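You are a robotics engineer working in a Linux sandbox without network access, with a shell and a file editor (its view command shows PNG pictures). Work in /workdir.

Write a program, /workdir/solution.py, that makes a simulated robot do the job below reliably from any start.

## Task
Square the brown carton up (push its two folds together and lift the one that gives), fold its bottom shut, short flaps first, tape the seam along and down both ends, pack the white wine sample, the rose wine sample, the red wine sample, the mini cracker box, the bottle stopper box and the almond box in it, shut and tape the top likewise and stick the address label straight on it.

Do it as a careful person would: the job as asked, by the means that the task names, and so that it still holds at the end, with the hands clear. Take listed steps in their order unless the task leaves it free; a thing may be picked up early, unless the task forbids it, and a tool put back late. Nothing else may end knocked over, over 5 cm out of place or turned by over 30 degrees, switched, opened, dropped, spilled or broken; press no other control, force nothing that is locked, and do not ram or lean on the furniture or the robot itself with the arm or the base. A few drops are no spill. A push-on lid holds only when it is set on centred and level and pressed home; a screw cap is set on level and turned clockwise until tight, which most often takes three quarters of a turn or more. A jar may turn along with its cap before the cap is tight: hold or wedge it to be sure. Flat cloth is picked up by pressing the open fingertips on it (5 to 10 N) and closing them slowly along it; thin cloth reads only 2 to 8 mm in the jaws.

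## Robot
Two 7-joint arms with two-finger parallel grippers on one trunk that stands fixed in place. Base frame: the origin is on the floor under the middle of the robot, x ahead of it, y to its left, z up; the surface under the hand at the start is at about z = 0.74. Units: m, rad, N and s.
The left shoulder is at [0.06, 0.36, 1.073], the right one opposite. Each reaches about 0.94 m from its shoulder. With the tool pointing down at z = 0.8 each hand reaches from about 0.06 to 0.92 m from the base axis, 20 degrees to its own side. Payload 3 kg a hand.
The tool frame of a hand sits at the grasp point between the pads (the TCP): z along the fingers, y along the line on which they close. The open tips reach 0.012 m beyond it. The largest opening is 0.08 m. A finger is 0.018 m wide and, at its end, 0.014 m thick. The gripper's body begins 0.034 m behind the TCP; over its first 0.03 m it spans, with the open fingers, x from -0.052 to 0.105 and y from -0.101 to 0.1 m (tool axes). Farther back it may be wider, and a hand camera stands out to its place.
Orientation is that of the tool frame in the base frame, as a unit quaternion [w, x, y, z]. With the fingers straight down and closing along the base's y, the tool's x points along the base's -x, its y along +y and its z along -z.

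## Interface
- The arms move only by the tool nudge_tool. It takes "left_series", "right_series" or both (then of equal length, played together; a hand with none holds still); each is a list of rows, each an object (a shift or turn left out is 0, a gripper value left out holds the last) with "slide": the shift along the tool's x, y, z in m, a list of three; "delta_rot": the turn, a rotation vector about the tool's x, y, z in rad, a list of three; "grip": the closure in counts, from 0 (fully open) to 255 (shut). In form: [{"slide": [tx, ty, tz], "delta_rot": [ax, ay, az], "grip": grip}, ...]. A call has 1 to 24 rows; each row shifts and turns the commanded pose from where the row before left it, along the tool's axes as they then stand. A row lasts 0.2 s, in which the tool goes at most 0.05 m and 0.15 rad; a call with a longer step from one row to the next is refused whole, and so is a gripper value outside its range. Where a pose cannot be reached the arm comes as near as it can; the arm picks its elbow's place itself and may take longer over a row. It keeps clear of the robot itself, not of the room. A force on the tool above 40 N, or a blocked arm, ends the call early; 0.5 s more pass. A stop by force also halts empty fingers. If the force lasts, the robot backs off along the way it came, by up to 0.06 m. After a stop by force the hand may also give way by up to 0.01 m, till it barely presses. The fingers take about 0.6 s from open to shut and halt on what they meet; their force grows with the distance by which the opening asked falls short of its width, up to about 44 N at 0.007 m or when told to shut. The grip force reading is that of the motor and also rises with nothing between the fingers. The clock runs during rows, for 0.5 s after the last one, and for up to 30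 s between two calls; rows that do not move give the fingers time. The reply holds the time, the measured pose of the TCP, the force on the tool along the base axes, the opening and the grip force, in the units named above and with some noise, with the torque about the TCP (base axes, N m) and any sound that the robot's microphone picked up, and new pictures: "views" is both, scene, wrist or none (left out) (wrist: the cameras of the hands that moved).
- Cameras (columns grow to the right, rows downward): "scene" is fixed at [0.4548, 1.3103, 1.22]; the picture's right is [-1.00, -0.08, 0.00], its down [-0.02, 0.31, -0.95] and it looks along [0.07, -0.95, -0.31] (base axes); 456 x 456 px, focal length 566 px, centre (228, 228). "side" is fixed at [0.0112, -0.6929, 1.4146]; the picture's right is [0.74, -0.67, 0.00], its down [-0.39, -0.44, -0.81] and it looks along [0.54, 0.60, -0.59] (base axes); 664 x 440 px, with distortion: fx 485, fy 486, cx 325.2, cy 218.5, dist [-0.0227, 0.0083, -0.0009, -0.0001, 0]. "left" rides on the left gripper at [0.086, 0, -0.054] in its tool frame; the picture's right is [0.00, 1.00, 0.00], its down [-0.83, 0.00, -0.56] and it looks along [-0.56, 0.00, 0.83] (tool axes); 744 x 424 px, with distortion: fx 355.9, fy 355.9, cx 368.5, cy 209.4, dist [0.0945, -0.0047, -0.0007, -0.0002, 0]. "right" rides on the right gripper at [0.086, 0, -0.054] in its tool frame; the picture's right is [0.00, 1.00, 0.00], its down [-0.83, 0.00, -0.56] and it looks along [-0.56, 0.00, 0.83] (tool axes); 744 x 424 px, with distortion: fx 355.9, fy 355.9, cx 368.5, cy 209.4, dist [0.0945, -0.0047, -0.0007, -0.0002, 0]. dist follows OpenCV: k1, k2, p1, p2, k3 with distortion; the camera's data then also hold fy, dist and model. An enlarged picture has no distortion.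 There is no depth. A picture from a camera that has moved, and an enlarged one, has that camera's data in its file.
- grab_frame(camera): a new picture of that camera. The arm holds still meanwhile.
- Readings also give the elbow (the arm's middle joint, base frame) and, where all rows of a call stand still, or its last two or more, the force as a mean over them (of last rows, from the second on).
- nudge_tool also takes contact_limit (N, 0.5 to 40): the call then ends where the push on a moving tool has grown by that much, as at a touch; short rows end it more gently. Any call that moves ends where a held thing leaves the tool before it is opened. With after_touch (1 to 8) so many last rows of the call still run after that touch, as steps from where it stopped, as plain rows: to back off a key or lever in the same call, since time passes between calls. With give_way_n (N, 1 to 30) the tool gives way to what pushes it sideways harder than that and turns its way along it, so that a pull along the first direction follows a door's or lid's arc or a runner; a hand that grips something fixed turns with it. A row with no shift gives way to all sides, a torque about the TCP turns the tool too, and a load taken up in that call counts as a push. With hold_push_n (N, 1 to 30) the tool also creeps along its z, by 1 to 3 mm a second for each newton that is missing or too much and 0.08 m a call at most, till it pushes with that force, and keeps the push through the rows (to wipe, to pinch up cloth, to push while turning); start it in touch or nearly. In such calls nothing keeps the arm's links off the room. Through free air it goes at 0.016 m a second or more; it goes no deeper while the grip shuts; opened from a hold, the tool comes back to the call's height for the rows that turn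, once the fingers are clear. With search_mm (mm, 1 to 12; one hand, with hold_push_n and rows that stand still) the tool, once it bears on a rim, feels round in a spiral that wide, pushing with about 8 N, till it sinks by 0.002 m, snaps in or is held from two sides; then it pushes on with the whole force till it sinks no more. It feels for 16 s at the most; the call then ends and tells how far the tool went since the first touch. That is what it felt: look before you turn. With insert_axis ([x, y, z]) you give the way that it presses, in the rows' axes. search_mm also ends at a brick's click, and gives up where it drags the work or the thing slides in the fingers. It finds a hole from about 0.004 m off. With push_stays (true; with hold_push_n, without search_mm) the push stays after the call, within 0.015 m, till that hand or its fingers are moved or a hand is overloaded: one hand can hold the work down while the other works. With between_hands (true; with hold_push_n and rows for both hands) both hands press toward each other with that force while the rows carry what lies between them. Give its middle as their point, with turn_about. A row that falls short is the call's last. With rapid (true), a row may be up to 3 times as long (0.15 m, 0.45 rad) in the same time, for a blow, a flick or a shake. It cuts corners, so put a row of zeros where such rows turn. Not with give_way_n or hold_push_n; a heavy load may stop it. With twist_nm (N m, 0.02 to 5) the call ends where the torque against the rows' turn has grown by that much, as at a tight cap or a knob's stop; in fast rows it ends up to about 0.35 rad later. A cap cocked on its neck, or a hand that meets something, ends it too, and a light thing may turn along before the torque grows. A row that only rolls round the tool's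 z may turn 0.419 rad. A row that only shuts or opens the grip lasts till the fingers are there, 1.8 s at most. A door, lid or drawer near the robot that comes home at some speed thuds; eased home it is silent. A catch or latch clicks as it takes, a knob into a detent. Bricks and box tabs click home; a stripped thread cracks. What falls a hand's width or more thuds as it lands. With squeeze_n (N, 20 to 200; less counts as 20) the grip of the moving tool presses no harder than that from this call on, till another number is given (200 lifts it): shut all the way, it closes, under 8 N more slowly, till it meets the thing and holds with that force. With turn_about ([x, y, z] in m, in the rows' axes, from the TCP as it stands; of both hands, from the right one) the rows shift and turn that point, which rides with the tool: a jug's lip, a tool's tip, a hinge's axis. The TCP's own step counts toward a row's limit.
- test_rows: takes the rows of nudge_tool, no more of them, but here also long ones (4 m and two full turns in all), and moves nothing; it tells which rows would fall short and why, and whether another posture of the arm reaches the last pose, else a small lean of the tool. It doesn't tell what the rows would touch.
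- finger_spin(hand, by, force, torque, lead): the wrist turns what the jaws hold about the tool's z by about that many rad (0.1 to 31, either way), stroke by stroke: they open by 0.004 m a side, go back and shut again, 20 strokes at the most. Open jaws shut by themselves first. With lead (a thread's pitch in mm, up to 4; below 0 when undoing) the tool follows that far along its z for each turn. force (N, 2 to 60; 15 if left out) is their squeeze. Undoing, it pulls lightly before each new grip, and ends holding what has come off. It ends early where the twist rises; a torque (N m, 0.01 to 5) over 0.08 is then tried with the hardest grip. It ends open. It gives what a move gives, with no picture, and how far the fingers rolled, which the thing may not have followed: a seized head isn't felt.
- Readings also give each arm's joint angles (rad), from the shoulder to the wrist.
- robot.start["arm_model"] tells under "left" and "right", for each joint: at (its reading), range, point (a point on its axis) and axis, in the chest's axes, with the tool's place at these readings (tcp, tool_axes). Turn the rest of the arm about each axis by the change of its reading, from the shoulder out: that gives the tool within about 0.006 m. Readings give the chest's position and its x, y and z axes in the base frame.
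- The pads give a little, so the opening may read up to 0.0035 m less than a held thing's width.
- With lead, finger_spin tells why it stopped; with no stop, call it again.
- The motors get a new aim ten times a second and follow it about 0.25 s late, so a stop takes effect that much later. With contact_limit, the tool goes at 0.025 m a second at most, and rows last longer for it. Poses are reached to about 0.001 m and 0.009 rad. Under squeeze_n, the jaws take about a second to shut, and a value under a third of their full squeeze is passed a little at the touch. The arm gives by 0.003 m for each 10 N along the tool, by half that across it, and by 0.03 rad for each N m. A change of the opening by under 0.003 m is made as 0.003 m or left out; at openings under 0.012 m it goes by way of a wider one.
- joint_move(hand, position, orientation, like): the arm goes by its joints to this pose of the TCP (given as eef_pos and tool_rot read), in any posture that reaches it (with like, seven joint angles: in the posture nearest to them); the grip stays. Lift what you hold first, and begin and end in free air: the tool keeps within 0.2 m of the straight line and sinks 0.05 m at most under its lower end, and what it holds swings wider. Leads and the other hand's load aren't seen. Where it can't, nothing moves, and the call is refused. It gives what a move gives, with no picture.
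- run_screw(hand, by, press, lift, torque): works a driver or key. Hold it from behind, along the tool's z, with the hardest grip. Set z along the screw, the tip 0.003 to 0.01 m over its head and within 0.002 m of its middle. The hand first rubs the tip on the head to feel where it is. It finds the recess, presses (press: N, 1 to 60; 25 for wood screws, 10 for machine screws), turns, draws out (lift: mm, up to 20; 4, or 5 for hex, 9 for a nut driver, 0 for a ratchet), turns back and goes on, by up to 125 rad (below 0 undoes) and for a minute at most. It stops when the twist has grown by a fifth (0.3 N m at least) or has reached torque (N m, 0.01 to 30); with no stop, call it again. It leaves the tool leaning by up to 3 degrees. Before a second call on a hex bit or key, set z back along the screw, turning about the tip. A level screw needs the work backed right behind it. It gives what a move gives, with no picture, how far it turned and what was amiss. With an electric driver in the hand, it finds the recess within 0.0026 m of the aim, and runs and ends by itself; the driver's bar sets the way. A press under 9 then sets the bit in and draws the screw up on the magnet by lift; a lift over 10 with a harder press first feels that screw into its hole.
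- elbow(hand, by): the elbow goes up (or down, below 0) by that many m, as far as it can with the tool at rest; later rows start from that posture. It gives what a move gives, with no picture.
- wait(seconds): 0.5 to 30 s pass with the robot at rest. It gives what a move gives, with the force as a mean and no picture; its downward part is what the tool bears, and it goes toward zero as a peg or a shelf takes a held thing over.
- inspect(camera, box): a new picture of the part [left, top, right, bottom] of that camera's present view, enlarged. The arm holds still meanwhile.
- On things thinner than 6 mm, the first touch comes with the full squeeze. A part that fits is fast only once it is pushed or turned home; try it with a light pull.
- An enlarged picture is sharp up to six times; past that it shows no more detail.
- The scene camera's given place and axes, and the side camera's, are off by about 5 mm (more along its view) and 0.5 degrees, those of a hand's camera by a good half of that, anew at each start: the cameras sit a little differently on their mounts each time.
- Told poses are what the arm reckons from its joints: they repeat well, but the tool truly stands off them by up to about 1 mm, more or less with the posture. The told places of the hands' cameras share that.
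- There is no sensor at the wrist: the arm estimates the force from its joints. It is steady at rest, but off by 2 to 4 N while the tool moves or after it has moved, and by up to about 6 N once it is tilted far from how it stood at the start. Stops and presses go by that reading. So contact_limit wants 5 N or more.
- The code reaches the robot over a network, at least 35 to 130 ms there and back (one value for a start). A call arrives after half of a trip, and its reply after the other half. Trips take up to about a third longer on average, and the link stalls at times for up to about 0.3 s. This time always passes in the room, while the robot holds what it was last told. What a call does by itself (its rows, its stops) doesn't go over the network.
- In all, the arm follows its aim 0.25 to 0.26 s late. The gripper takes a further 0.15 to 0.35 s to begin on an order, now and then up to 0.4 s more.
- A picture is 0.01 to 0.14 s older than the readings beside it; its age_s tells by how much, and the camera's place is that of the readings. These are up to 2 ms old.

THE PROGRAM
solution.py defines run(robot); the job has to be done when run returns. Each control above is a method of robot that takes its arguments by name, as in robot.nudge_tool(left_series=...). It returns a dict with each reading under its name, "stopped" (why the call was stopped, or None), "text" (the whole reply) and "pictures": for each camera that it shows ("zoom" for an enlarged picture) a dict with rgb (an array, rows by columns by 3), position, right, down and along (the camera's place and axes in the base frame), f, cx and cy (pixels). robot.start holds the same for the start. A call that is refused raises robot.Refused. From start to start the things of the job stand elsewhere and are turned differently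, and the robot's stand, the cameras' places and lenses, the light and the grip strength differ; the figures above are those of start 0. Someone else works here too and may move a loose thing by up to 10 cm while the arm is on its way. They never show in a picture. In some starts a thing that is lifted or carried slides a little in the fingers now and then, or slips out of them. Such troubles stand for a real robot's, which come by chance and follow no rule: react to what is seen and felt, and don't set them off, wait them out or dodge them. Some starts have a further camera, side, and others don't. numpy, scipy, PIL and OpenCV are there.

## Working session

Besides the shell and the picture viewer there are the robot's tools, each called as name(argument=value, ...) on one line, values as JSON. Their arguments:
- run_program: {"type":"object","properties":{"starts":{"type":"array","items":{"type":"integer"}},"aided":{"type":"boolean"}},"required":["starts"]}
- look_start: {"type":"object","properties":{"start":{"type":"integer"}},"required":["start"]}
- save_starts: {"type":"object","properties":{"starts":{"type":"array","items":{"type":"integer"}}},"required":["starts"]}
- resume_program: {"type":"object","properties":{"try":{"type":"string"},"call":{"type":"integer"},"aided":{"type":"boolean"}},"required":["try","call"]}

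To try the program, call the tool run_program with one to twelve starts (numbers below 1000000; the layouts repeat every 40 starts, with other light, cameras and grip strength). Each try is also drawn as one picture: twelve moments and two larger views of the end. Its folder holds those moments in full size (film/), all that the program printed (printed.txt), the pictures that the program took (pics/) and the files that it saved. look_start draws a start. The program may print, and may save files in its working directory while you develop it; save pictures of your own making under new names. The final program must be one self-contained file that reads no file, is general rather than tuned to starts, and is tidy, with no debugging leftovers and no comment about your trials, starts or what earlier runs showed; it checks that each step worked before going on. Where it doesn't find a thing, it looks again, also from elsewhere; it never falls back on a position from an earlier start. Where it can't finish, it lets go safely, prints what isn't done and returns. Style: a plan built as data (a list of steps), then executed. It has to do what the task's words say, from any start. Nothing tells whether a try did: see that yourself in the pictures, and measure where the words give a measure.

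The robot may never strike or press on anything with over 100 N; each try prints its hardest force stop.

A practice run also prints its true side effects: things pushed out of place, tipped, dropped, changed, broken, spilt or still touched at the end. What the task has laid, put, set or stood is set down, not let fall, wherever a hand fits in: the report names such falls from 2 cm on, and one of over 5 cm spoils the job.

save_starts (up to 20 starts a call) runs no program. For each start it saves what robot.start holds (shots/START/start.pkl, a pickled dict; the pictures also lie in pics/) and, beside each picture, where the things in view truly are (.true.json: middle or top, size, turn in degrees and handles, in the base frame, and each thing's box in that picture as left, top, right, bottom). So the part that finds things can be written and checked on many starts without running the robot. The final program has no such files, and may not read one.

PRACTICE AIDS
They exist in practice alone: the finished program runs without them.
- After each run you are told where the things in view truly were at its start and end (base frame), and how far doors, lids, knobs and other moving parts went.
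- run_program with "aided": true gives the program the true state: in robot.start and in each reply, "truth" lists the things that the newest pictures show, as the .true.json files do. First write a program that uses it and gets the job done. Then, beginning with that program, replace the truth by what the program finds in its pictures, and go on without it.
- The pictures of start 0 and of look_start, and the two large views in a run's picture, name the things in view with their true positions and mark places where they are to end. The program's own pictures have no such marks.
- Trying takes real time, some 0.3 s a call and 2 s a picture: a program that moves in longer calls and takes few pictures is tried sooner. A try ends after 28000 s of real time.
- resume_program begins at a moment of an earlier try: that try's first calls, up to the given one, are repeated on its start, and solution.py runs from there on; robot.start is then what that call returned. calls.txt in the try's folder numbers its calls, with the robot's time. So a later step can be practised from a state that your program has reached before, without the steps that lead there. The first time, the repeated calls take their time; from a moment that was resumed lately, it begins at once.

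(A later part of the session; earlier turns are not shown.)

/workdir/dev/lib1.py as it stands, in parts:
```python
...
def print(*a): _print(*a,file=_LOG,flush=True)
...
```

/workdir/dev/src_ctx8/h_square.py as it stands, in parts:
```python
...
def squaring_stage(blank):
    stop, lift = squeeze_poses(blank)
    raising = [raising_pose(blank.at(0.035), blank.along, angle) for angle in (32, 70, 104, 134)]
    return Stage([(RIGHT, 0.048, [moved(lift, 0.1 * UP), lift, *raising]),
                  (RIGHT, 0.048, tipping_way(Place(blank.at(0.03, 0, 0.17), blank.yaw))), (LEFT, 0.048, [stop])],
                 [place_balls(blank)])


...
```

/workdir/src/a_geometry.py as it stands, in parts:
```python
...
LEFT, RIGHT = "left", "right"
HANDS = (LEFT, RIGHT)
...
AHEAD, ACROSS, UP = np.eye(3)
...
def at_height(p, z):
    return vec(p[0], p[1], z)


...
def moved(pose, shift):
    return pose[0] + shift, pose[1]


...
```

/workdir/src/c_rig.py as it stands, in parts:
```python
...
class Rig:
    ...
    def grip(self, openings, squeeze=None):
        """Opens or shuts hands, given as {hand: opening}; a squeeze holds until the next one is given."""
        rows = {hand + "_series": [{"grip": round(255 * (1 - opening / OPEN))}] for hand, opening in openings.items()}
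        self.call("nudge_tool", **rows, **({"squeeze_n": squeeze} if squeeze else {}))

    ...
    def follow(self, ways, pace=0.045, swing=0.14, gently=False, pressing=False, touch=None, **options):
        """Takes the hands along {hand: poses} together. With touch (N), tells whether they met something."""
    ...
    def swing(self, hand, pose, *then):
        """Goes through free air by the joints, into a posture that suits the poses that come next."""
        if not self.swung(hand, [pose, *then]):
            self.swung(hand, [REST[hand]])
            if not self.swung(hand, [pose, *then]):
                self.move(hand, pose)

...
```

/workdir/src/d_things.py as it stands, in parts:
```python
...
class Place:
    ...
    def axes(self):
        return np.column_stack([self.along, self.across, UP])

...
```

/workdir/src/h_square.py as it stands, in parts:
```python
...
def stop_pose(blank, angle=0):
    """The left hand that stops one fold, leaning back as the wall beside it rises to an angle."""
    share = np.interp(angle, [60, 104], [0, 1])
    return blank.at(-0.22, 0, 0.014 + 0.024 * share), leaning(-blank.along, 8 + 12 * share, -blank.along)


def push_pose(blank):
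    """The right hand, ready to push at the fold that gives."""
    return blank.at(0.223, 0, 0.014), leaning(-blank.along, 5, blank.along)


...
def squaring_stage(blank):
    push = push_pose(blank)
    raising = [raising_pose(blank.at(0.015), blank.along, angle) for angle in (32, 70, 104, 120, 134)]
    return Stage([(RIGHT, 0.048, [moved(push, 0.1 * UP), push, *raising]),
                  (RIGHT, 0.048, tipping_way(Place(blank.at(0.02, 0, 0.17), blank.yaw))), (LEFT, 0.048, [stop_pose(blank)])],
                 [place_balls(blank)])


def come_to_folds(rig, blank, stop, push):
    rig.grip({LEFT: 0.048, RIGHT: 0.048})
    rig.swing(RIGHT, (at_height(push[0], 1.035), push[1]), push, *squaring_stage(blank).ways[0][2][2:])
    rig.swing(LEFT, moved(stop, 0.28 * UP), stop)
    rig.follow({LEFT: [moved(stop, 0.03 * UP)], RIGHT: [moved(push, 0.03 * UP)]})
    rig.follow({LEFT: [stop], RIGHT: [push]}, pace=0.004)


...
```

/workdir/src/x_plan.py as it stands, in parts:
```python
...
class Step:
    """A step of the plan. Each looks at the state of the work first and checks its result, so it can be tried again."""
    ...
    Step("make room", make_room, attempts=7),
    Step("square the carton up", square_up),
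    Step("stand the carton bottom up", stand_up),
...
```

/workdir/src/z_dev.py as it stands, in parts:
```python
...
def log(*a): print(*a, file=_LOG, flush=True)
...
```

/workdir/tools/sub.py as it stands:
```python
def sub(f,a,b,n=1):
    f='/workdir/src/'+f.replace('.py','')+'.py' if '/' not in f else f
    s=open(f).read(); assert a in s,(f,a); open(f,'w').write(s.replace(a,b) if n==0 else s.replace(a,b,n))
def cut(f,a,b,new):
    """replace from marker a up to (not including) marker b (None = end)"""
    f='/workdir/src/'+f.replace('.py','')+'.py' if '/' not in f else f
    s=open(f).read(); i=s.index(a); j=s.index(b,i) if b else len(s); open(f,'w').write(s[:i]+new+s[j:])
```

```bash
cd /workdir && cat tools/g.sh tools/l.sh tools/sum.sh; awk '/== square/,/== stand/' runs/082_start6/log.txt | grep -v '^\.' | cut -c1-170 | head -80
```

```text
#!/bin/sh
# g.sh RUN_START [from-regex] [n]: recovery view of a log
d=$(ls -d /workdir/runs/$(printf %03d ${1%_*})_start${1#*_})
sed -n "/${2:-.}/,\$p" $d/log.txt | grep -E 'find|CMP [^b]|CMP bot|drag|TROU|SUPP|COMF|CRASH|Error|==|awkw|(left|right) -?1 |heard|as muc|F \[[^]]*[2-9][0-9]' | sed -E 's/ +/ /g; s/find [a-z ]+//; s/the force on the tool//; s/row .*changed by.*/T/; s/ (wine sample|box)//g' | awk '/^\. -?[0-9]/{printf "%s/%s ",substr($2,2),substr($3,2); next}{print}' | cut -c1-${W:-150} | head -${3:-40}
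#!/bin/sh
# l.sh RUN_START t0 t1 [hand-regex]: all log lines between two robot times
d=$(ls -d /workdir/runs/$(printf %03d ${1%_*})_start${1#*_}); awk -v a=$2 -v b=$3 '{t=substr($0,2)+0; if ($0 ~ /^[ .][0-9]/) on=(t>=a && t<=b); if (on) print}' $d/log.txt | grep -vE "${4:-^$}" | sed -E 's/; the comma.*//; s/the held thing left the tool/LEFT/; s/the force on the tool//; s/ +/ /g; s/\[ /[/g' | cut -c1-${W:-140}
#!/bin/sh
# sum.sh RUN [starts]: short report of each start
r=$1; shift; python3 - $r "$@" <<'P'
import sys,glob,re
for d in sorted(glob.glob('/workdir/runs/%03d_start*'%int(sys.argv[1]))):
    if sys.argv[2:] and d.split('start')[-1] not in sys.argv[2:]: continue
    out=[]; t=0
    for l in open(d+'/log.txt'):
        if m:=re.match(r'[ .]([\d.]+) [lr] ',l): t=float(m[1])
        if l[0]=='.': continue
        if m:=re.match(r' +handle ([-\d.]+)',l):
            if float(m[1])<-4.5: out.append('h'+m[1])
        elif m:=re.match(r' +lag ([\d.]+)',l): out.append('L%.0f'%float(m[1]))
        elif re.match(r' [\d.]+ r .*snap',l): out.append('snap')
        elif m:=re.match(r' +tape (-?1) \[(.*)\] \[(.*)\]',l): out.append('T'+'/'.join(''.join('#' if int(x)>6 else '.' for x in g.split()) for g in (m[2],m[3])).replace('#'*12+'/','ok/').replace('#'*10,'ok')[:22])
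        elif l.startswith('TROUBLE'): out.append('\n  !%.0f %s @%s'%(t,re.sub(r'stopped in row \d+ |; the comm.*|\(the read.*','',l[8:].split(' @')[0])[:70],','.join(x.split(':')[0] for x in l.split(' @')[-1].split() if not re.match('move|follow|<',x))))
        elif re.search('SUPPR|SLID|GAVE|CRASH|DONE|MANY|LABEL|REFUSED|alm [-0-9]|NOTE',l): out.append(re.sub(' +',' ',l.strip())[:150 if 'alm' in l else 60])
        elif re.match(' +drag ',l): out.append('drag')
    s=' '.join(out).split('\n'); keep=[x for i,x in enumerate(s) if i==0 or re.sub(r'\d','',x)!=re.sub(r'\d','',s[i-1])]
    print('===',d.split('start')[-1],'\n'.join(x[:420] for x in keep[:9]))
P
== square 148 09:06
 152.2 l [0.499 0.201 1.12 ] jm [-0.02 -0.33  0.26  2.3   0.37  1.12 -1.5 ] 
 155.8 r [ 0.499 -0.339  1.12 ] jm [-0.1  -0.36  0.05  2.33  0.3   1.2  -1.74] 
    CMP carton [ 0.498 -0.072] -122 err [-2 -3] -0.2 
 165.1 l [0.512 0.043 0.764] e [0 0 6] 0.00 F [-2  3 13] w0.000  
 165.1 r [ 0.484 -0.185  0.766] e [0 1 8] 0.01 F [-7 -4 22] w0.000  
 170.4 l [0.48  0.114 0.764] e [-1 -2  6] 0.01 F [-4 -3 14] w0.000  
 170.4 r [ 0.58  -0.093  0.766] e [ 1 -1  8] 0.01 F [-4 -8 18] w0.000  
 172.2 l [0.51  0.141 0.764] e [-1 -3  6] 0.01 F [-4 -4 15] w0.000  
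 172.2 r [ 0.61  -0.065  0.765] e [ 1 -1  7] 0.01 F [-6 -7 18] w0.000  
 175.4 l [0.498 0.198 1.12 ] jm [ 0.   -0.33  0.24  2.31  0.37  1.12 -1.49] 
 177.4 r [ 0.498 -0.341  1.12 ] jm [-0.05 -0.36 -0.01  2.33  0.28  1.2  -1.74] 
    CMP carton [0.559 0.036] -92 err [ 0 -7] 0.0 
 181.8 r [ 0.551 -0.187  1.035] jm [ 0.06 -0.02  0.3   2.19 -0.09  1.01 -1.13] 
 183.0 l [0.567 0.256 1.033] jm [-0.06 -0.06  0.22  2.24  0.19  0.95 -1.56] 
 187.8 l [0.567 0.256 0.758] e [0 0 4] 0.01 F [-4  1 12] w0.048  
 190.9 r [ 0.553 -0.169  0.754] e [ -1 -28   0] 0.00 F [ 2 -2  1] w0.049  row 13 (right hand): the force on the tool changed by as mu
 194.4 r [ 0.553 -0.158  0.76 ] e [ 0 -4 -1] 0.00 F [ 1 -7  0] w0.048  
 195.4 r [ 0.552 -0.156  0.759] e [-1 -4 -2] 0.01 F [ 1 -8  0] w0.048  
 197.7 l [0.57  0.262 0.763] e [2 4 4] 0.00 F [ 2 12  9] w0.048  
 197.7 r [ 0.554 -0.138  0.833] e [ 1 -8 -1] 0.01 F [  0 -17   4] w0.049  
 199.9 l [0.571 0.267 0.763] e [  4  11 -15] 0.22 F [ 0  0 -1] w0.048 [ 0.01  0.52  0.15  2.3   0.18  0.31 -1.63] row 8 (right hand): the force on the tool passed its lim
 199.9 r [ 0.559 -0.116  0.88 ] e [  -1 -115  -31] 0.36 F [ 1 -1  4] w0.049 [ 0.32  0.43  0.24  1.99 -0.52  1.05 -0.65] row 8 (right hand): the force on the tool passed i
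TROUBLE stopped in row 8 (right hand): the force on the tool passed its limit at 43 N (the readings are from after the @square_up:1454 raise_fold:1438 follow:291
 205.8 r [ 0.42  -0.461  1.14 ] jm [-0.25 -0.58 -0.02  2.46 -0.01  1.27 -0.26] 
 210.3 l [0.42 0.46 1.14] jm [-0.26 -0.59 -0.01  2.46 -0.01  1.27 -0.26] 
 213.0 l [0.559 0.306 1.119] jm [ 0.   -0.18  0.02  2.15  0.29  1.17 -1.66] 
 215.5 r [ 0.559 -0.233  1.12 ] jm [ 0.17 -0.16 -0.    2.14  0.29  1.13 -1.52] 
    carton [  0.5631  -0.0077 -91.332    3.1273] 270 1.00 [0. 0.]
    CMP tube [ 0.563 -0.008] -91 err [-1  0] -0.3 angle 2
    CMP carton [0.565 0.069] -91 err [-1 -8] -0.3 
 224.7 l [0.565 0.184 0.764] e [0 0 6] 0.00 F [-2  2 12] w0.000  
 224.7 r [ 0.565 -0.046  0.766] e [0 0 7] 0.00 F [-3 -4 20] w0.000  
 226.2 l [0.559 0.158 0.764] e [2 3 6] 0.01 F [1 6 9] w0.000  
 226.2 r [ 0.564 -0.072  0.766] e [2 3 7] 0.01 F [ 2  2 17] w0.000  
 230.2 l [0.564 0.339 1.12 ] jm [-0.02 -0.16 -0.02  2.13  0.28  1.2  -1.72] 
 231.4 r [ 0.566 -0.201  1.12 ] jm [ 0.15 -0.12  0.08  2.1   0.3   1.11 -1.48] 
    CMP carton [0.561 0.04 ] -91 err [ 0 -9] -0.7 
 235.6 r [ 0.557 -0.183  1.035] jm [ 0.19 -0.    0.17  2.16 -0.1   1.01 -1.14] 
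 236.7 l [0.564 0.26  1.034] jm [ 0.06 -0.07  0.1   2.26  0.18  0.94 -1.52] 
 240.6 l [0.564 0.26  0.759] e [0 0 5] 0.00 F [-5  0 12] w0.048  
 243.8 r [ 0.558 -0.165  0.754] e [  0 -27   1] 0.00 F [ 2 -1  2] w0.048  row 13 (right hand): the force on the tool changed by as mu
 245.4 r [ 0.558 -0.159  0.759] e [ 0 -3 -1] 0.00 F [ 1 -8  1] w0.048  
 246.3 r [ 0.558 -0.157  0.759] e [ 0 -3 -1] 0.00 F [ 1 -9  2] w0.048  
 247.3 l [0.566 0.263 0.76 ] e [1 2 1] 0.00 F [0 5 6] w0.048  
 247.3 r [ 0.559 -0.154  0.759] e [ 1 -3 -1] 0.00 F [ 2 -9  2] w0.048  
 248.3 l [0.566 0.263 0.76 ] e [1 2 2] 0.00 F [0 5 6] w0.048  
 248.3 r [ 0.559 -0.152  0.759] e [ 1 -4 -1] 0.00 F [  2 -10   2] w0.048  
 250.6 l [0.567 0.266 0.763] e [2 5 4] 0.00 F [-1 14 11] w0.048  
 250.6 r [ 0.561 -0.134  0.834] e [ 1 -8  0] 0.01 F [  0 -21   3] w0.048  
 252.7 l [0.567 0.27  0.763] e [  4  10 -15] 0.21 F [ 0  0 -1] w0.048 [ 0.04  0.52  0.13  2.31  0.24  0.3  -1.66] row 8 (right hand): the force on the tool passed its lim
 252.7 r [ 0.565 -0.114  0.877] e [   2 -117  -34] 0.37 F [ 1 -2  2] w0.048 [ 0.46  0.43  0.09  1.98 -0.46  1.01 -0.72] row 8 (right hand): the force on the tool passed i
TROUBLE stopped in row 8 (right hand): the force on the tool passed its limit at 41 N (the readings are from after the @square_up:1454 raise_fold:1438 follow:291
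 259.1 r [ 0.42 -0.46  1.14] jm [-0.25 -0.58 -0.02  2.46 -0.01  1.27 -0.26] 
 263.6 l [0.42 0.46 1.14] jm [-0.26 -0.59 -0.01  2.46 -0.    1.27 -0.26] 
 266.2 l [0.561 0.31  1.12 ] jm [-0.02 -0.17  0.03  2.15  0.29  1.18 -1.67] 
 269.5 r [ 0.561 -0.23   1.12 ] jm [ 0.16 -0.15  0.01  2.14  0.29  1.12 -1.52] 
    carton [  0.5634  -0.0036 -90.3539   3.2723] 270 1.00 [0. 0.]
    CMP tube [ 0.563 -0.004] -90 err [-1  0] -0.4 angle 2
    CMP carton [0.564 0.073] -90 err [ 0 -8] -0.4 
 278.7 l [0.564 0.187 0.764] e [0 0 6] 0.01 F [-6  1 13] w0.000  
 278.7 r [ 0.564 -0.042  0.766] e [0 0 8] 0.00 F [-2 -4 17] w0.000  
 280.7 l [0.561 0.157 0.764] e [2 2 6] 0.01 F [ 1  7 12] w0.000  
 280.7 r [ 0.562 -0.072  0.766] e [1 3 8] 0.01 F [ 2  3 14] w0.000  
 284.6 l [0.564 0.343 1.12 ] jm [-0.03 -0.16 -0.02  2.13  0.28  1.2  -1.73] 
 285.9 r [ 0.564 -0.198  1.119] jm [ 0.14 -0.12  0.09  2.11  0.3   1.11 -1.47] 
    CMP carton [0.561 0.041] -90 err [ 0 -9] -0.2 
 290.2 r [ 0.561 -0.182  1.035] jm [ 0.18  0.01  0.18  2.15 -0.1   1.02 -1.15] 
 291.3 l [0.562 0.26  1.034] jm [ 0.05 -0.07  0.1   2.26  0.18  0.94 -1.52] 
 295.3 l [0.564 0.261 0.758] e [1 1 4] 0.00 F [-3  1 12] w0.048  
 298.5 r [ 0.56  -0.164  0.755] e [  0 -26   1] 0.00 F [ 1 -2  4] w0.048  row 14 (right hand): the force on the tool changed by as mu
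 300.1 r [ 0.56  -0.158  0.759] e [ 0 -2 -1] 0.00 F [ 1 -7  2] w0.048  
 301.1 r [ 0.56  -0.155  0.759] e [ 0 -2 -2] 0.00 F [ 1 -7  3] w0.048  
 302.0 r [ 0.56  -0.153  0.759] e [ 0 -3 -1] 0.00 F [ 1 -8  3] w0.048  
 303.0 l [0.564 0.264 0.761] e [1 2 2] 0.00 F [-1  5  5] w0.048  
 303.0 r [ 0.561 -0.15   0.76 ] e [ 1 -3 -1] 0.00 F [ 0 -9  3] w0.048  
 305.4 l [0.565 0.267 0.763] e [1 5 4] 0.01 F [-1 12 10] w0.048  
 305.4 r [ 0.562 -0.133  0.834] e [ 1 -8  0] 0.01 F [  1 -20   4] w0.048  
 326.6 l [0.561 0.31  1.12 ] jm [-0.04 -0.17  0.04  2.14  0.29  1.18 -1.67] 
 328.6 r [ 0.561 -0.229  1.12 ] jm [ 0.18 -0.15 -0.    2.13  0.29  1.13 -1.52] 
```

```bash
cd /workdir && cat src/a_geometry.py src/b_arm.py src/c_rig.py
```

```text
"""Square up a flat carton, tape its bottom, pack six things, tape its top and label it."""
import math
from contextlib import suppress
from dataclasses import dataclass, field, replace
from functools import cache, partial
from itertools import product

import cv2
import numpy as np
from scipy.ndimage import correlate1d, minimum_filter1d
from scipy.optimize import least_squares
from scipy.spatial.transform import Rotation

LEFT, RIGHT = "left", "right"
HANDS = (LEFT, RIGHT)
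OTHER = {LEFT: RIGHT, RIGHT: LEFT}
SIDE = {LEFT: 1.0, RIGHT: -1.0}
AHEAD, ACROSS, UP = np.eye(3)
SHOULDER = {hand: np.array([0.06, 0.36 * SIDE[hand], 0]) for hand in HANDS}
TABLE = 0.74


class Trouble(Exception):
    """A step did not do what it should."""


class Unseen(Trouble):
    """A thing was not found from anywhere."""


# ---------------------------------------------------------------- geometry
# Angles are in degrees unless a name says otherwise. A pose is (position, rotation matrix).

def vec(*values):
    return np.array(values, float)


def unit(v):
    return v / (np.linalg.norm(v, axis=-1, keepdims=True) + 1e-12)


def sin(degrees):
    return math.sin(math.radians(degrees))


def cos(degrees):
    return math.cos(math.radians(degrees))


def heading(degrees):
    return vec(cos(degrees), sin(degrees), 0)


def bearing(v):
    return math.degrees(math.atan2(v[1], v[0]))


def wrap(degrees, period=360):
    return (degrees + period / 2) % period - period / 2


def at_height(p, z):
    return vec(p[0], p[1], z)


def turn(axis, degrees):
    return Rotation.from_rotvec(unit(axis) * math.radians(degrees)).as_matrix()


def from_rotvec(v):
    return Rotation.from_rotvec(v).as_matrix()


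def to_rotvec(matrix):
    return Rotation.from_matrix(matrix).as_rotvec()


def aimed(fingers, camera):
    """The tool's rotation with the fingers along one direction and the camera toward another."""
    z = unit(fingers)
    x = unit(camera - z * (camera @ z))
    return np.column_stack([x, np.cross(z, x), z])


def leaning(toward, degrees, camera):
    """The tool pointing down, its wrist leaning toward a level direction."""
    return aimed(-UP * cos(degrees) - toward * sin(degrees), camera)


def moved(pose, shift):
    return pose[0] + shift, pose[1]


def between(a, b, share):
    return a[0] + (b[0] - a[0]) * share, a[1] @ from_rotvec(to_rotvec(a[1].T @ b[1]) * share)


def apart(a, b):
    """The distance (m) and the angle (rad) between two poses."""
    return np.linalg.norm(a[0] - b[0]), np.linalg.norm(to_rotvec(a[1].T @ b[1]))


def span(first, last, step):
    """Values after the first up to the last, at most a step apart."""
    return np.linspace(first, last, max(1, math.ceil(abs(last - first) / step - 1e-9)) + 1)[1:]


def in_steps(poses, pace, swing):
    """The poses after the first on a way, at most a pace (m) and a swing (rad) apart."""
    return [between(a, b, share) for a, b in zip(poses, poses[1:]) for distance, angle in [apart(a, b)]
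            for share in span(0, 1, 1 / max(1, distance / pace, angle / swing))]


def wrist(pose):
    return pose[0] - 0.207 * pose[1][:, 2]


def stretch(hand, p):
    """How far a point lies from a shoulder, seen from above."""
    return math.dist(p[:2], SHOULDER[hand][:2])


def grid(*lines):
    """All combinations of some lists of values, one in each row."""
    return np.stack(np.meshgrid(*lines), -1).reshape(-1, len(lines)).astype(float)

# ---------------------------------------------------------------- arm kinematics

class Arm:
    """The kinematics of one arm, worked out for many postures at once."""

    def __init__(self, start, hand):
        model = start["arm_model"][hand]
        origin, axes = np.array(start["chest position"]), np.array(start["chest axes"]).T
        self.side = SIDE[hand]
        self.zero = np.array(model["at"])
        self.low, self.high = np.array(model["range"]).T
        self.low[3] = 0.55  # the elbow is never quite stretched
        self.points = np.array(model["point"]) @ axes.T + origin
        self.axes = np.array([unit(axes @ axis) for axis in model["axis"]])
        self.tcp = axes @ model["tcp"] + origin
        self.tool = axes @ np.array(model["tool_axes"]).T
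        self.cross = np.array([np.cross(axis, -np.eye(3)) for axis in self.axes])
        low = vec(-1.6, -1.2, -1.8, 0.6, -2.4, 0.2, self.low[6])
        high = vec(1.6, 1.4, 1.8, 2.8, 2.4, 2.6, self.high[6])
        self.seeds = np.random.default_rng(0).uniform(low, high, (120, 7))

    def chain(self, q):
        """The tool's positions and rotations, and each joint's point and axis."""
        rotation, offset = np.tile(np.eye(3), (len(q), 1, 1)), np.zeros((len(q), 3))
        points, axes = [], []
        for i, k in enumerate(self.cross):
            point = rotation @ self.points[i] + offset
            points.append(point)
            axes.append(rotation @ self.axes[i])
            angle = (q[:, i] - self.zero[i])[:, None, None]
            rotation = rotation @ (np.eye(3) + np.sin(angle) * k + (1 - np.cos(angle)) * (k @ k))
            offset = point - rotation @ self.points[i]
        return rotation @ self.tcp + offset, rotation @ self.tool, np.stack(points, 1), np.stack(axes, 1)

    def play(self, q):
        return np.minimum(q - self.low, self.high - q)

    def solve(self, q, pose, rounds):
        """Postures near q that reach the pose, easing off the joint limits, and what each misses it by."""
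        for _ in range(rounds):
            p, rotation, points, axes = self.chain(q)
            error = np.hstack([pose[0] - p, 0.3 * to_rotvec(pose[1] @ rotation.transpose(0, 2, 1))])
            jacobian = np.concatenate([np.cross(axes, p[:, None] - points), 0.3 * axes], 2)
            damping = 1e-4 + 0.3 * (error ** 2).sum(1)
            square = jacobian.transpose(0, 2, 1) @ jacobian + damping[:, None, None] * np.eye(6)
            ease = 0.2 * np.sign(self.low + self.high - 2 * q) * np.maximum(0, 0.4 - self.play(q))
            rest = error - np.einsum("nji,nj->ni", jacobian, ease)
            step = ease + (jacobian @ np.linalg.solve(square, rest[..., None]))[..., 0]
            q = np.clip(q + step, self.low, self.high)
        return q, np.linalg.norm(error, axis=1)

    def balls(self, q):
        """The middles of balls that fill the forearm from the elbow on, the wrist's housing and the hand."""
        p, rotation, points, axes = self.chain(q)
        elbow, wrist = points[:, 3], points[:, 5]
        forearm = [elbow + (wrist - elbow) * share for share in np.linspace(0, 1, 6)]
        hand = [p - rotation[:, :, 2] * back for back in (0.24, 0.17, 0.1)]
        return np.stack(forearm + [wrist + 0.085 * axes[:, 5]] + hand, 1)

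    def comfort(self, q, miss, others):
        """Above zero for postures that reach with play at the joints and keep off the table and the other arm."""
        balls = self.balls(q)[:, :7]
        x, y, z = balls[:, 0].T
        lacking = [1.05 - z, 0.16 - self.side * y, -0.12 - x, 0.27 - np.hypot(x, y), TABLE + 0.125 - balls[..., 2].min(1)]
        cramped = (4, 3, 3, 3, 6) @ np.maximum(lacking, 0)
        if others is not None:
            cramped += np.maximum(0, 0.19 - np.linalg.norm(balls[:, :6, None] - others, axis=3).min((1, 2))) * 6
        return np.minimum(self.play(q).min(1), 0.45) - cramped - 100 * np.maximum(0, miss - 0.001)

    def plan(self, way, now=None, others=None):
        """The best posture in which to begin a way of poses, and its least comfort along the way."""
        q, miss = self.solve(self.seeds if now is None else np.vstack([now, self.seeds]), way[0], 30)
        score = self.comfort(q, miss, others)
        kept = np.argsort(-score)[:40]
        first, q, score = q[kept], q[kept], score[kept]
        for pose in in_steps(way, 0.08, 0.3):
            q, miss = self.solve(q, pose, 5)
            score = np.minimum(score, self.comfort(q, miss, others))
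        effort = 0.02 * np.abs(first[:, [0, 2, 4]]).sum(1)
        if now is not None:
            effort += 0.01 * np.abs(first - now).sum(1)
        best = np.argmax(score - effort)
        return first[best], score[best]


# ---------------------------------------------------------------- moving the robot

TIP = 0.012
OPEN = 0.08
FREE = 1.06
REST = {hand: (vec(0.42, 0.46 * SIDE[hand], 1.14), aimed(-UP, -AHEAD)) for hand in HANDS}


def rising(hand, pose, z):
    """Two poses that lead up to a height: straight up, and then a little nearer if the arm is far out."""
    nearer = unit(at_height(SHOULDER[hand] - pose[0], 0)) * np.interp(stretch(hand, pose[0]), [0.7, 0.78], [0, 0.05])
    return [moved(pose, 0.56 * (z - pose[0][2]) * UP), moved(pose, (z - pose[0][2]) * UP + nearer)]


class Rig:
    """The robot's controls, with poses in the base frame."""

    def __init__(self, robot):
        self.robot = robot
        self.reading = robot.start
        self.arms = {hand: Arm(robot.start, hand) for hand in HANDS}
        self.aim = {hand: self.pose(hand) for hand in HANDS}

    def pose(self, hand):
        w, x, y, z = self.reading[hand + "_tool_rot"]
        return np.array(self.reading[hand + "_eef_pos"]), Rotation.from_quat([x, y, z, w]).as_matrix()

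    def force(self, hand):
        return np.array(self.reading[hand + "_contact_force"])

    def width(self, hand):
        return self.reading[hand + "_grip_width"]

    def squeeze(self, hand):
        return self.reading[hand + "_gripper_force"]

    def holds(self, hand):
        return self.squeeze(hand) > 0.9 and self.width(hand) > 0.012

    def joints(self, hand):
        return np.array(self.reading[hand + "_joint angles"])

    def call(self, control, **arguments):
        self.reading = getattr(self.robot, control)(**arguments)
        if self.reading["stopped"]:
            self.aim = {hand: self.pose(hand) for hand in HANDS}
        return self.reading["stopped"]

    def wait(self, seconds):
        self.call("wait", seconds=seconds)

    def grip(self, openings, squeeze=None):
        """Opens or shuts hands, given as {hand: opening}; a squeeze holds until the next one is given."""
        rows = {hand + "_series": [{"grip": round(255 * (1 - opening / OPEN))}] for hand, opening in openings.items()}
        self.call("nudge_tool", **rows, **({"squeeze_n": squeeze} if squeeze else {}))

    def stations(self, ways, pace, swing):
        """The ways cut into rows, each a {hand: pose}."""
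        rows, here = [], {hand: self.aim[hand] for hand in ways}
        for poses in zip(*ways.values()):
            there = dict(zip(ways, poses))
            steps = [apart(here[hand], there[hand]) for hand in ways]
            count = max(1, *(max(distance / pace, angle / swing) for distance, angle in steps))
            rows += [{hand: between(here[hand], there[hand], share) for hand in ways}
                     for share in span(0, 1, 1 / count)]
            here = there
        return rows

    def follow(self, ways, pace=0.045, swing=0.14, gently=False, pressing=False, touch=None, **options):
        """Takes the hands along {hand: poses} together. With touch (N), tells whether they met something."""
        if touch:
            options["contact_limit"] = touch
        rows = self.stations(ways, pace, swing)
        size = 20 if gently else 24
        for first in range(0, len(rows), size):
            part = rows[first:first + size]
            if gently:
                part = self.eased(part)
            series = {hand + "_series": self.series(hand, [row[hand] for row in part]) for hand in ways}
            stopped = self.call("nudge_tool", **series, **options)
            if stopped and touch and "as much as was asked" in stopped:
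                return True
            if stopped:
                raise Trouble(stopped)
            for hand in ways:
                distance, angle = apart(self.pose(hand), self.aim[hand])
                short = (distance > 0.016 or angle > 0.07 + 0.04 * pressing) and "hold_push_n" not in options
                if short or not (pressing or touch):
                    self.aim[hand] = self.pose(hand)
                if short:
                    raise Trouble(f"the {hand} hand fell short by {distance:.3f} m and {angle:.2f} rad")
        return False

    def eased(self, rows):
        """The rows with the first and the last cut up, for a soft start and stop."""
        def part(a, b, share):
            return {hand: between(a[hand], b[hand], share) for hand in b}

        if len(rows) == 1:
            rows = [part(self.aim, rows[0], 0.5), rows[0]]
        return ([part(self.aim, rows[0], share) for share in (0.15, 0.5)] + rows[:-1]
                + [part(rows[-2], rows[-1], share) for share in (0.5, 0.85)] + rows[-1:])

    def series(self, hand, poses):
        rows = []
        for p, rotation in poses:
            p0, rotation0 = self.aim[hand]
            rows.append({"slide": (rotation0.T @ (p - p0)).tolist(),
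                         "delta_rot": to_rotvec(rotation0.T @ rotation).tolist()})
            self.aim[hand] = p, rotation
        return rows

    def move(self, hand, *poses, **options):
        return self.follow({hand: poses}, **options)

    def shift(self, hand, *shifts, **options):
        """Moves a hand by one shift after another."""
        return self.move(hand, *(moved(self.aim[hand], shift) for shift in np.cumsum(shifts, 0)), **options)

    def rise(self, hand, z):
        """Lifts a hand to a height, if it is lower."""
        if self.aim[hand][0][2] < z - 0.005:
            self.move(hand, *rising(hand, self.aim[hand], z))

    def swing(self, hand, pose, *then):
        """Goes through free air by the joints, into a posture that suits the poses that come next."""
        if not self.swung(hand, [pose, *then]):
            self.swung(hand, [REST[hand]])
            if not self.swung(hand, [pose, *then]):
                self.move(hand, pose)

    def swung(self, hand, way):
        other = self.arms[OTHER[hand]].balls(self.joints(OTHER[hand])[None])[0]
        posture, comfort = self.arms[hand].plan(way, self.joints(hand), other)
        if comfort < 0.15: log('  COMFORT', hand, '%.2f' % comfort)  # dev
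        x, y, z, w = Rotation.from_matrix(way[0][1]).as_quat().tolist()
        try:
            stopped = self.call("joint_move", hand=hand, position=way[0][0].tolist(), orientation=[w, x, y, z],
                                like=posture.tolist())
        except self.robot.Refused:
            log('  REFUSED', hand, way[0][0], sys.exc_info()[1])  # dev
            return False
        self.aim[hand] = self.pose(hand)
        if stopped:
            raise Trouble(stopped)
        return True

    def rest(self, *hands):
        for hand in hands:
            if sum(apart(self.aim[hand], REST[hand])) > 0.03:
                self.rise(hand, FREE)
                self.swing(hand, REST[hand])

    def comfort(self, hand, way):
        return self.arms[hand].plan(way)[1]
```

```bash
cd /workdir && sh tools/l.sh 82_6 305 400 | head -50; grep -n "TROUBLE" runs/082_start6/log.txt | cut -c1-200
```

```text
 305.4 l [0.565 0.267 0.763] e [1 5 4] 0.01 F [-1 12 10] w0.048 
 305.4 r [0.562 -0.133 0.834] e [1 -8 0] 0.01 F [1 -20 4] w0.048 
.310.7 l [0.562 0.26 0.778] e [0 0 -1] 0.00 F [1 0 0] w0.048 
.310.7 r [0.564 0.003 0.91 ] e [0 -1 -1] 0.00 F [4 -2 1] w0.048 
.313.1 l [0.562 0.42 1.047] e [0 0 -1] 0.00 F [2 1 -1] w0.048 
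.315.7 r [0.564 0.035 0.87 ] e [0 0 -1] 0.00 F [3 -2 0] w0.048 
.323.6 r [0.564 -0.116 0.919] e [0 0 0] 0.01 F [4 -1 3] w0.048 
.325.0 r [0.564 -0.167 1.048] e [1 -1 -1] 0.00 F [3 -3 0] w0.048 
 326.6 l [0.561 0.31 1.12 ] jm [-0.04 -0.17 0.04 2.14 0.29 1.18 -1.67] 
 328.6 r [0.561 -0.229 1.12 ] jm [0.18 -0.15 -0. 2.13 0.29 1.13 -1.52] 
 carton [0.5601 -0.0185 -90.1888 3.2675] 275 1.00 [0. 0.]
 CMP tube [0.56 -0.018] -90 err [0 0] -0.2 angle 2
TROUBLE the carton does not stay open @square_up:1464
.331.1 l [0.561 0.318 1.149] e [0 0 0] 0.00 F [1 0 -1] w0.048 
.331.1 r [0.562 -0.238 1.149] e [0 0 0] 0.00 F [1 -3 2] w0.048 
 333.8 l [0.42 0.46 1.14] jm [-0.26 -0.59 -0.02 2.46 -0.01 1.27 -0.27] 
 336.2 r [0.42 -0.46 1.14] jm [-0.25 -0.58 -0.02 2.46 -0.01 1.27 -0.27] 
 338.9 l [0.562 0.31 1.12 ] jm [-0. -0.17 0.01 2.14 0.28 1.18 -1.67] 
 341.4 r [0.562 -0.229 1.12 ] jm [0.16 -0.15 0.01 2.13 0.29 1.13 -1.52] 
 carton [0.56 -0.0185 -90.1458 3.4432] 274 1.00 [0. 0.]
 CMP tube [0.56 -0.018] -90 err [0 0] -0.1 angle 2
. find carton 0.84 0.84 156 [0.5602 0.0587 89.6917]
 CMP carton [0.56 0.059] -90 err [0 -7] -0.3 
.343.8 l [0.561 0.311 1.12 ] e [0 0 0] 0.00 F [-1 0 0] w0.000 
.343.8 r [0.561 -0.229 1.12 ] e [0 0 0] 0.00 F [-1 -3 2] w0.000 
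.345.8 l [0.56 0.173 0.94 ] e [0 -1 0] 0.01 F [1 0 -1] w0.000 
.345.8 r [0.56 -0.056 0.94 ] e [0 0 0] 0.01 F [1 -2 3] w0.000 
.348.2 l [0.561 0.174 0.777] e [1 0 1] 0.00 F [0 1 0] w0.000 
.348.2 r [0.56 -0.056 0.777] e [-1 0 1] 0.01 F [2 -3 2] w0.000 
 350.8 l [0.56 0.174 0.764] e [0 0 5] 0.01 F [-2 2 13] w0.000 
 350.8 r [0.561 -0.056 0.765] e [1 0 7] 0.00 F [-6 -6 19] w0.000 
 352.3 l [0.561 0.157 0.764] e [1 2 5] 0.01 F [0 7 11] w0.000 
 352.3 r [0.563 -0.073 0.766] e [3 2 8] 0.01 F [-1 0 16] w0.000 
.354.1 l [0.56 0.155 0.999] e [0 0 -1] 0.00 F [2 0 -2] w0.000 
.354.1 r [0.561 -0.077 0.999] e [0 -2 -1] 0.00 F [1 0 2] w0.000 
 355.6 l [0.56 0.329 1.12 ] jm [-0.03 -0.17 0. 2.15 0.28 1.19 -1.7 ] 
 356.9 r [0.56 -0.211 1.12 ] jm [0.15 -0.14 0.06 2.13 0.3 1.12 -1.49] 
. find carton 0.85 0.94 160 [0.5609 0.0452 90.5584]
 CMP carton [0.561 0.045] -89 err [-2 -3] -0.4 
.358.9 l [0.56 0.328 1.12 ] e [0 -1 0] 0.00 F [0 0 -1] w0.049 
.358.9 r [0.56 -0.211 1.12 ] e [0 0 0] 0.00 F [3 0 4] w0.048 
 360.7 r [0.564 -0.178 1.035] jm [0.2 0.02 0.17 2.14 -0.1 1.02 -1.16] 
 361.9 l [0.559 0.265 1.034] jm [0.04 -0.09 0.11 2.28 0.18 0.94 -1.52] 
.363.6 l [0.558 0.266 0.784] e [-1 0 0] 0.00 F [1 0 0] w0.049 
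.363.6 r [0.563 -0.177 0.784] e [0 1 0] 0.00 F [-1 -1 2] w0.048 
.365.8 l [0.559 0.266 0.754] e [0 0 0] 0.01 F [1 -1 1] w0.049 
.365.8 r [0.563 -0.179 0.753] e [0 -1 -1] 0.00 F [0 -2 2] w0.048 
 368.8 r [0.563 -0.161 0.753] e [1 -28 0] 0.00 F [1 -3 2] w0.048 row 12 (right hand): changed by as mu
 370.4 l [0.559 0.272 0.754] e [0 4 0] 0.00 F [1 10 0] w0.049 
 370.4 r [0.563 -0.157 0.759] e [0 -4 0] 0.01 F [1 -11 1] w0.048 
150:TROUBLE stopped in row 8 (right hand): the force on the tool passed its limit at 43 N (the readings are from after the @square_up:1454 raise_fold:1438 follow:291
198:TROUBLE stopped in row 8 (right hand): the force on the tool passed its limit at 41 N (the readings are from after the @square_up:1454 raise_fold:1438 follow:291
253:TROUBLE the carton does not stay open @square_up:1464
658:TROUBLE stopped in row 12 (left hand): the held thing left the tool; the commanded pose is now the measured one @pack:1959 put_in:1925 carry:1243 move:321 follow:291
796:TROUBLE the tape has a gap @tape_seam:1817
```

```bash
cd /workdir && python3 - <<'P'
import glob,re
# force after squeeze_folds in all runs (right hand at z≈0.834) and outcome
for d in sorted(glob.glob('runs/0[6-8]*_start*')):
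    try: L=open(d+'/log.txt').read().split('\n')
    except: continue
    on=False; out=[]
    for i,l in enumerate(L):
        if l.startswith('== '): on=l.startswith('== square')
        if on:
            m=re.match(r'[ .][\d.]+ r \[ *([-\d.]+) +([-\d.]+) +([-\d.]+) *\] e (\[.*?\]) [\d.]+ F (\[.*?\])',l)
            if m and 0.825<float(m[3])<0.845: out.append('32:'+re.sub(' +',' ',m[5]))
            if 'CMP tube' in l: out.append(l.split()[-1])
            if l.startswith('TROUBLE'): out.append('!'+l[8:40])
    if out: print(d[5:],' '.join(out))
P
```

```text
064_start47 32:[ -3 -12 4] 86
064_start62 32:[ 4 -12 2] 84
069_start14 !the left hand fell short by 0.08 !the left hand fell short by 0.08 !the left hand fell short by 0.08 !the left hand fell short by 0.08
069_start26 32:[ 5 -14 1] 86
069_start3 32:[ -2 -15 4] !the right hand fell short by 0.0 !stopped in row 2 (right hand): t !the carton is not to be seen @sq !the carton is not to be seen @sq
069_start47 32:[ -2 -12 5] 85
069_start68 32:[ 0 -11 3] 84
071_start14 32:[ 1 -14 3] 86
071_start15 32:[ 2 -12 4] 86
071_start26 32:[ 2 -12 0] 86
071_start3 32:[ 0 -12 4] 86
071_start47 32:[ -3 -13 5] 86
071_start68 32:[ 0 -10 2] 86
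072_start14 32:[ 4 -13 4] 86
072_start15 32:[ 3 -13 6] 87
072_start25 32:[ 1 -12 3] 86
072_start26 32:[ 4 -12 0] 86
072_start27 32:[ -2 -15 4] 86
072_start3 32:[ 0 -11 4] !stopped in row 13 (left hand): t 11 !the right hand fell short by 0.0 30 32:[-1 0 -1] 32:[-1 -3 -2] 86
072_start9 32:[ 1 -11 4] 86
075_start12 32:[ -1 -10 6] 85
075_start25 32:[ 1 -14 4] 86
075_start27 32:[ -1 -15 5] 86
075_start29 32:[ 0 -10 3] 85
075_start3 32:[ 4 -12 4] 86
075_start4 32:[ -1 -14 6] 86
075_start62 32:[ 4 -12 2] 86
075_start9 32:[ 2 -11 3] 86
079_start14 !stopped in row 8 (left hand): th 32:[ 2 -11 3] 86
079_start25 32:[ 2 -14 4] 86
079_start27 32:[ -4 -16 5] 86
079_start29 32:[ 2 -9 2] 86
079_start3 32:[ -2 -10 3] 86
079_start43 32:[ 2 -11 5] 86
079_start47 32:[ -4 -13 4] 86
079_start9 32:[ 2 -11 3] 87
082_start1 32:[ -1 -15 5] 86
082_start10 32:[ 2 -10 3] 85
082_start11 32:[ -5 -13 5] 85
082_start13 32:[ 1 -12 5] 86
082_start14 32:[ 2 -14 6] 84
082_start2 32:[ -3 -12 3] 84
082_start43 32:[ -2 -12 2] 85
082_start5 32:[ 3 -12 3] 86
082_start6 32:[ 0 -17 4] !stopped in row 8 (right hand): t 2 32:[ 0 -21 3] !stopped in row 8 (right hand): t 2 32:[ 1 -20 4] 2 !the carton does not stay open @s 2 32:[ 2 -14 7] 84
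082_start8 32:[ 2 -12 5] 86
```

```bash
cd /workdir && python3 - <<'P'
exec(open('tools/sub.py').read())
sub('h_square','''    rig.grip({LEFT: 0.048, RIGHT: 0.048})
    rig.swing(RIGHT, (at_height(push[0], 1.035), push[1]), push, *squaring_stage(blank).ways[0][2][2:])
    rig.swing(LEFT, moved(stop, 0.28 * UP), stop)
    rig.follow({LEFT: [moved(stop, 0.03 * UP)], RIGHT: [moved(push, 0.03 * UP)]})
    rig.follow({LEFT: [stop], RIGHT: [push]}, pace=0.004)
''','''    wide = {LEFT: moved(stop, -0.012 * blank.along), RIGHT: moved(push, 0.007 * blank.along)}
    rig.grip({LEFT: 0.048, RIGHT: 0.048})
    rig.swing(RIGHT, (at_height(push[0], 1.035), push[1]), push, *squaring_stage(blank).ways[0][2][2:])
    rig.swing(LEFT, moved(stop, 0.28 * UP), stop)
    rig.follow({hand: [moved(wide[hand], 0.03 * UP)] for hand in HANDS})
    rig.follow({LEFT: [wide[LEFT], stop], RIGHT: [wide[RIGHT], push]}, pace=0.004)
''')
sub('h_square','''    push = push_pose(blank)
    raising =''','''    stop, push = moved(stop_pose(blank), -0.008 * blank.along), moved(push_pose(blank), 0.004 * blank.along)
    raising =''')
sub('h_square','(LEFT, 0.048, [stop_pose(blank)])','(LEFT, 0.048, [stop])')
sub('x_plan','Step("square the carton up", square_up),','Step("square the carton up", square_up, attempts=6),')
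sub('b_arm','''        elbow, wrist = points[:, 3], points[:, 5]
        forearm = [elbow + (wrist - elbow) * share for share in np.linspace(0, 1, 6)]
        hand = [p - rotation[:, :, 2] * back for back in (0.24, 0.17, 0.1)]
        return np.stack(forearm + [wrist + 0.085 * axes[:, 5]] + hand, 1)''','''        forearm = [points[:, 3] + (points[:, 5] - points[:, 3]) * share for share in np.linspace(0, 1, 6)]
        hand = [p - rotation[:, :, 2] * back for back in (0.24, 0.17, 0.1)]
        return np.stack(forearm + [forearm[-1] + 0.085 * axes[:, 5]] + hand, 1)''')
P
cat tools/all.sh; time sh tools/all.sh tools/p3.py 2>&1 | tail -32 | cut -c1-160
```

```text
export OMP_NUM_THREADS=1 OPENBLAS_NUM_THREADS=1; python3 $1 "range(15)" > /tmp/o1 2>&1 & python3 $1 "range(15,30)" > /tmp/o2 2>&1; wait; cat /tmp/o1 /tmp/o2
0 9s 0.53 0.18 0 0.60 0.08 -70 whi^8 ros^8 d1 | G^25^25 | G^25^25 lab 0 c0.45
1 28s 0.53 0.18 0 0.58 -0.02 -100 whi^7 ros^8 red^8 min^8 d1 | G^25^25 | G^25^25 lab 0 c0.45
2 12s 0.55 0.16 -5 0.56 0.04 -100 bot/-30/0^8 alm/0/-15^8 d1 | G^25^25 | G^25^25 lab 0 c0.45
3 9s 0.53 0.20 0 0.56 0.10 -80 tapR^9 d1 | G^25^25m | G^25^25 lab 0 c0.45
4 14s 0.55 0.16 0 0.58 0.00 -80 whi^9 red^8 alm^7 d1 | G^25^25 | G^25^25 lab 20 c0.35
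5 12s 0.57 0.16 0 0.58 0.10 -80 red/-15/-15^8 d1 | G^25^25 | G^25^25 lab 0 c0.45
6 21s 0.55 0.16 0 0.56 0.04 -90 whi^9 ros/15/0^8 min^8 d1 | G^25^25 | G^25^25 lab 0 c0.45
7 20s 0.55 0.16 0 0.58 -0.04 -100 whi^8 ros/15/-15^8 red^8 bot^7 d1 | G^25^25 | G^25^25 lab 0 c0.45
8 11s 0.53 0.16 0 0.50 0.12 -80 whi/0/15^9 ros/15/0^8 min^8 d1 | G^25^25 | G^25^25 lab 0 c0.45
9 13s 0.53 0.18 0 0.50 0.14 -80 whi^9 ros/-15/15^9 min^7 d2 | G^25^25 | G^25^25 lab 0 c0.26
10 12s 0.55 0.16 0 0.62 0.10 -70 d1 | G^25^25 | G^25^25 lab 0 c0.45
11 17s 0.53 0.16 0 0.58 0.02 -100 whi^8 ros^7 bot^8 d1 | G^25^25 | G^25^25 lab 0 c0.45
12 32s 0.53 0.16 0 0.58 -0.02 -90 whi^7 ros^8 min^7 bot^7 alm^8 d3 | G^25^25 | G^25^25 lab 20 c0.30
13 23s 0.57 0.14 0 0.58 0.02 -90 ros^7 bot/0/-15^8 alm^8 d1 | G^25^25 | G^25^25 lab 0 c0.45
14 7s 0.57 0.18 -5 0.58 0.06 -80 tapR^14 d2 | G^25^25m | G^25^25m lab 0 c0.45
15 11s 0.57 0.16 0 0.58 0.10 -80 whi^8 min^8 d1 | G^25^25 | G^25^25 lab 20 c0.45
16 21s 0.53 0.18 0 0.58 0.04 -70 whi^8 min/0/15^8 bot^8 d1 | G^25^25 | G^25^25 lab 0 c0.45
17 9s 0.55 0.16 0 0.58 0.06 -90 whi^8 min^8 d1 | G^25^25 | G^25^25 lab 0 c0.45
18 13s 0.57 0.14 0 0.58 -0.02 -90 whi^7 red^8 alm^7 d1 | G^25^25 | G^25^25 lab 0 c0.45
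19 11s 0.53 0.18 0 0.58 0.10 -70 whi^8 ros^8 d1 | G^25^25 | G^25^25 lab 0 c0.45
20 18s 0.59 0.12 -5 0.58 -0.06 -90 red/-15/0^7 min^8 bot^7 d1 | G^25^25 | G^25^25 lab 0 c0.45
21 11s 0.61 0.16 -10 0.62 0.02 -90 whi^8 ros^8 red^9 tapR^9 d1 | G^25^25m | G^25^25 lab 0 c0.45
22 11s 0.53 0.18 0 0.50 0.14 -80 whi^9 ros^8 alm^8 d1 | G^25^25 | G^25^25 lab 0 c0.45
23 16s 0.53 0.16 0 0.50 0.06 -90 whi^8 red^8 d1 | G^25^25 | G^25^25 lab 0 c0.45
24 6s 0.51 0.22 5 0.58 0.12 -70 tapR^9 d1 | G^25^25m | G^25^25 lab 0 c0.45
25 20s 0.59 0.12 -5 0.60 0.00 -90 whi^7 redR^7 red^8 ros^9 bot^7 d1 | G^25^25 | G^25^25 lab 0 c0.45
26 8s 0.57 0.16 0 0.60 0.04 -80 red/0/-15^8 bot^8 d1 | G^25^25 | G^25^25 lab 35 c0.33
27 28s 0.59 0.12 -10 0.58 0.02 -100 ros^8 red/-45/-27^8 min^8 alm^8 d1 | G^25^25 | G^25^25 lab 0 c0.45
28 24s 0.53 0.18 0 0.60 0.00 -100 ros^8 min^7 bot^7 d2 | G^25^25 | G^25^25 lab 0 c0.45
29 10s 0.55 0.20 0 0.60 0.02 -80 whi^8 tapR^14 d2 | G^25^25m | G^25^25 lab 0 c0.45
real	4m0.347s
user	7m33.038s
sys	0m0.190s
```

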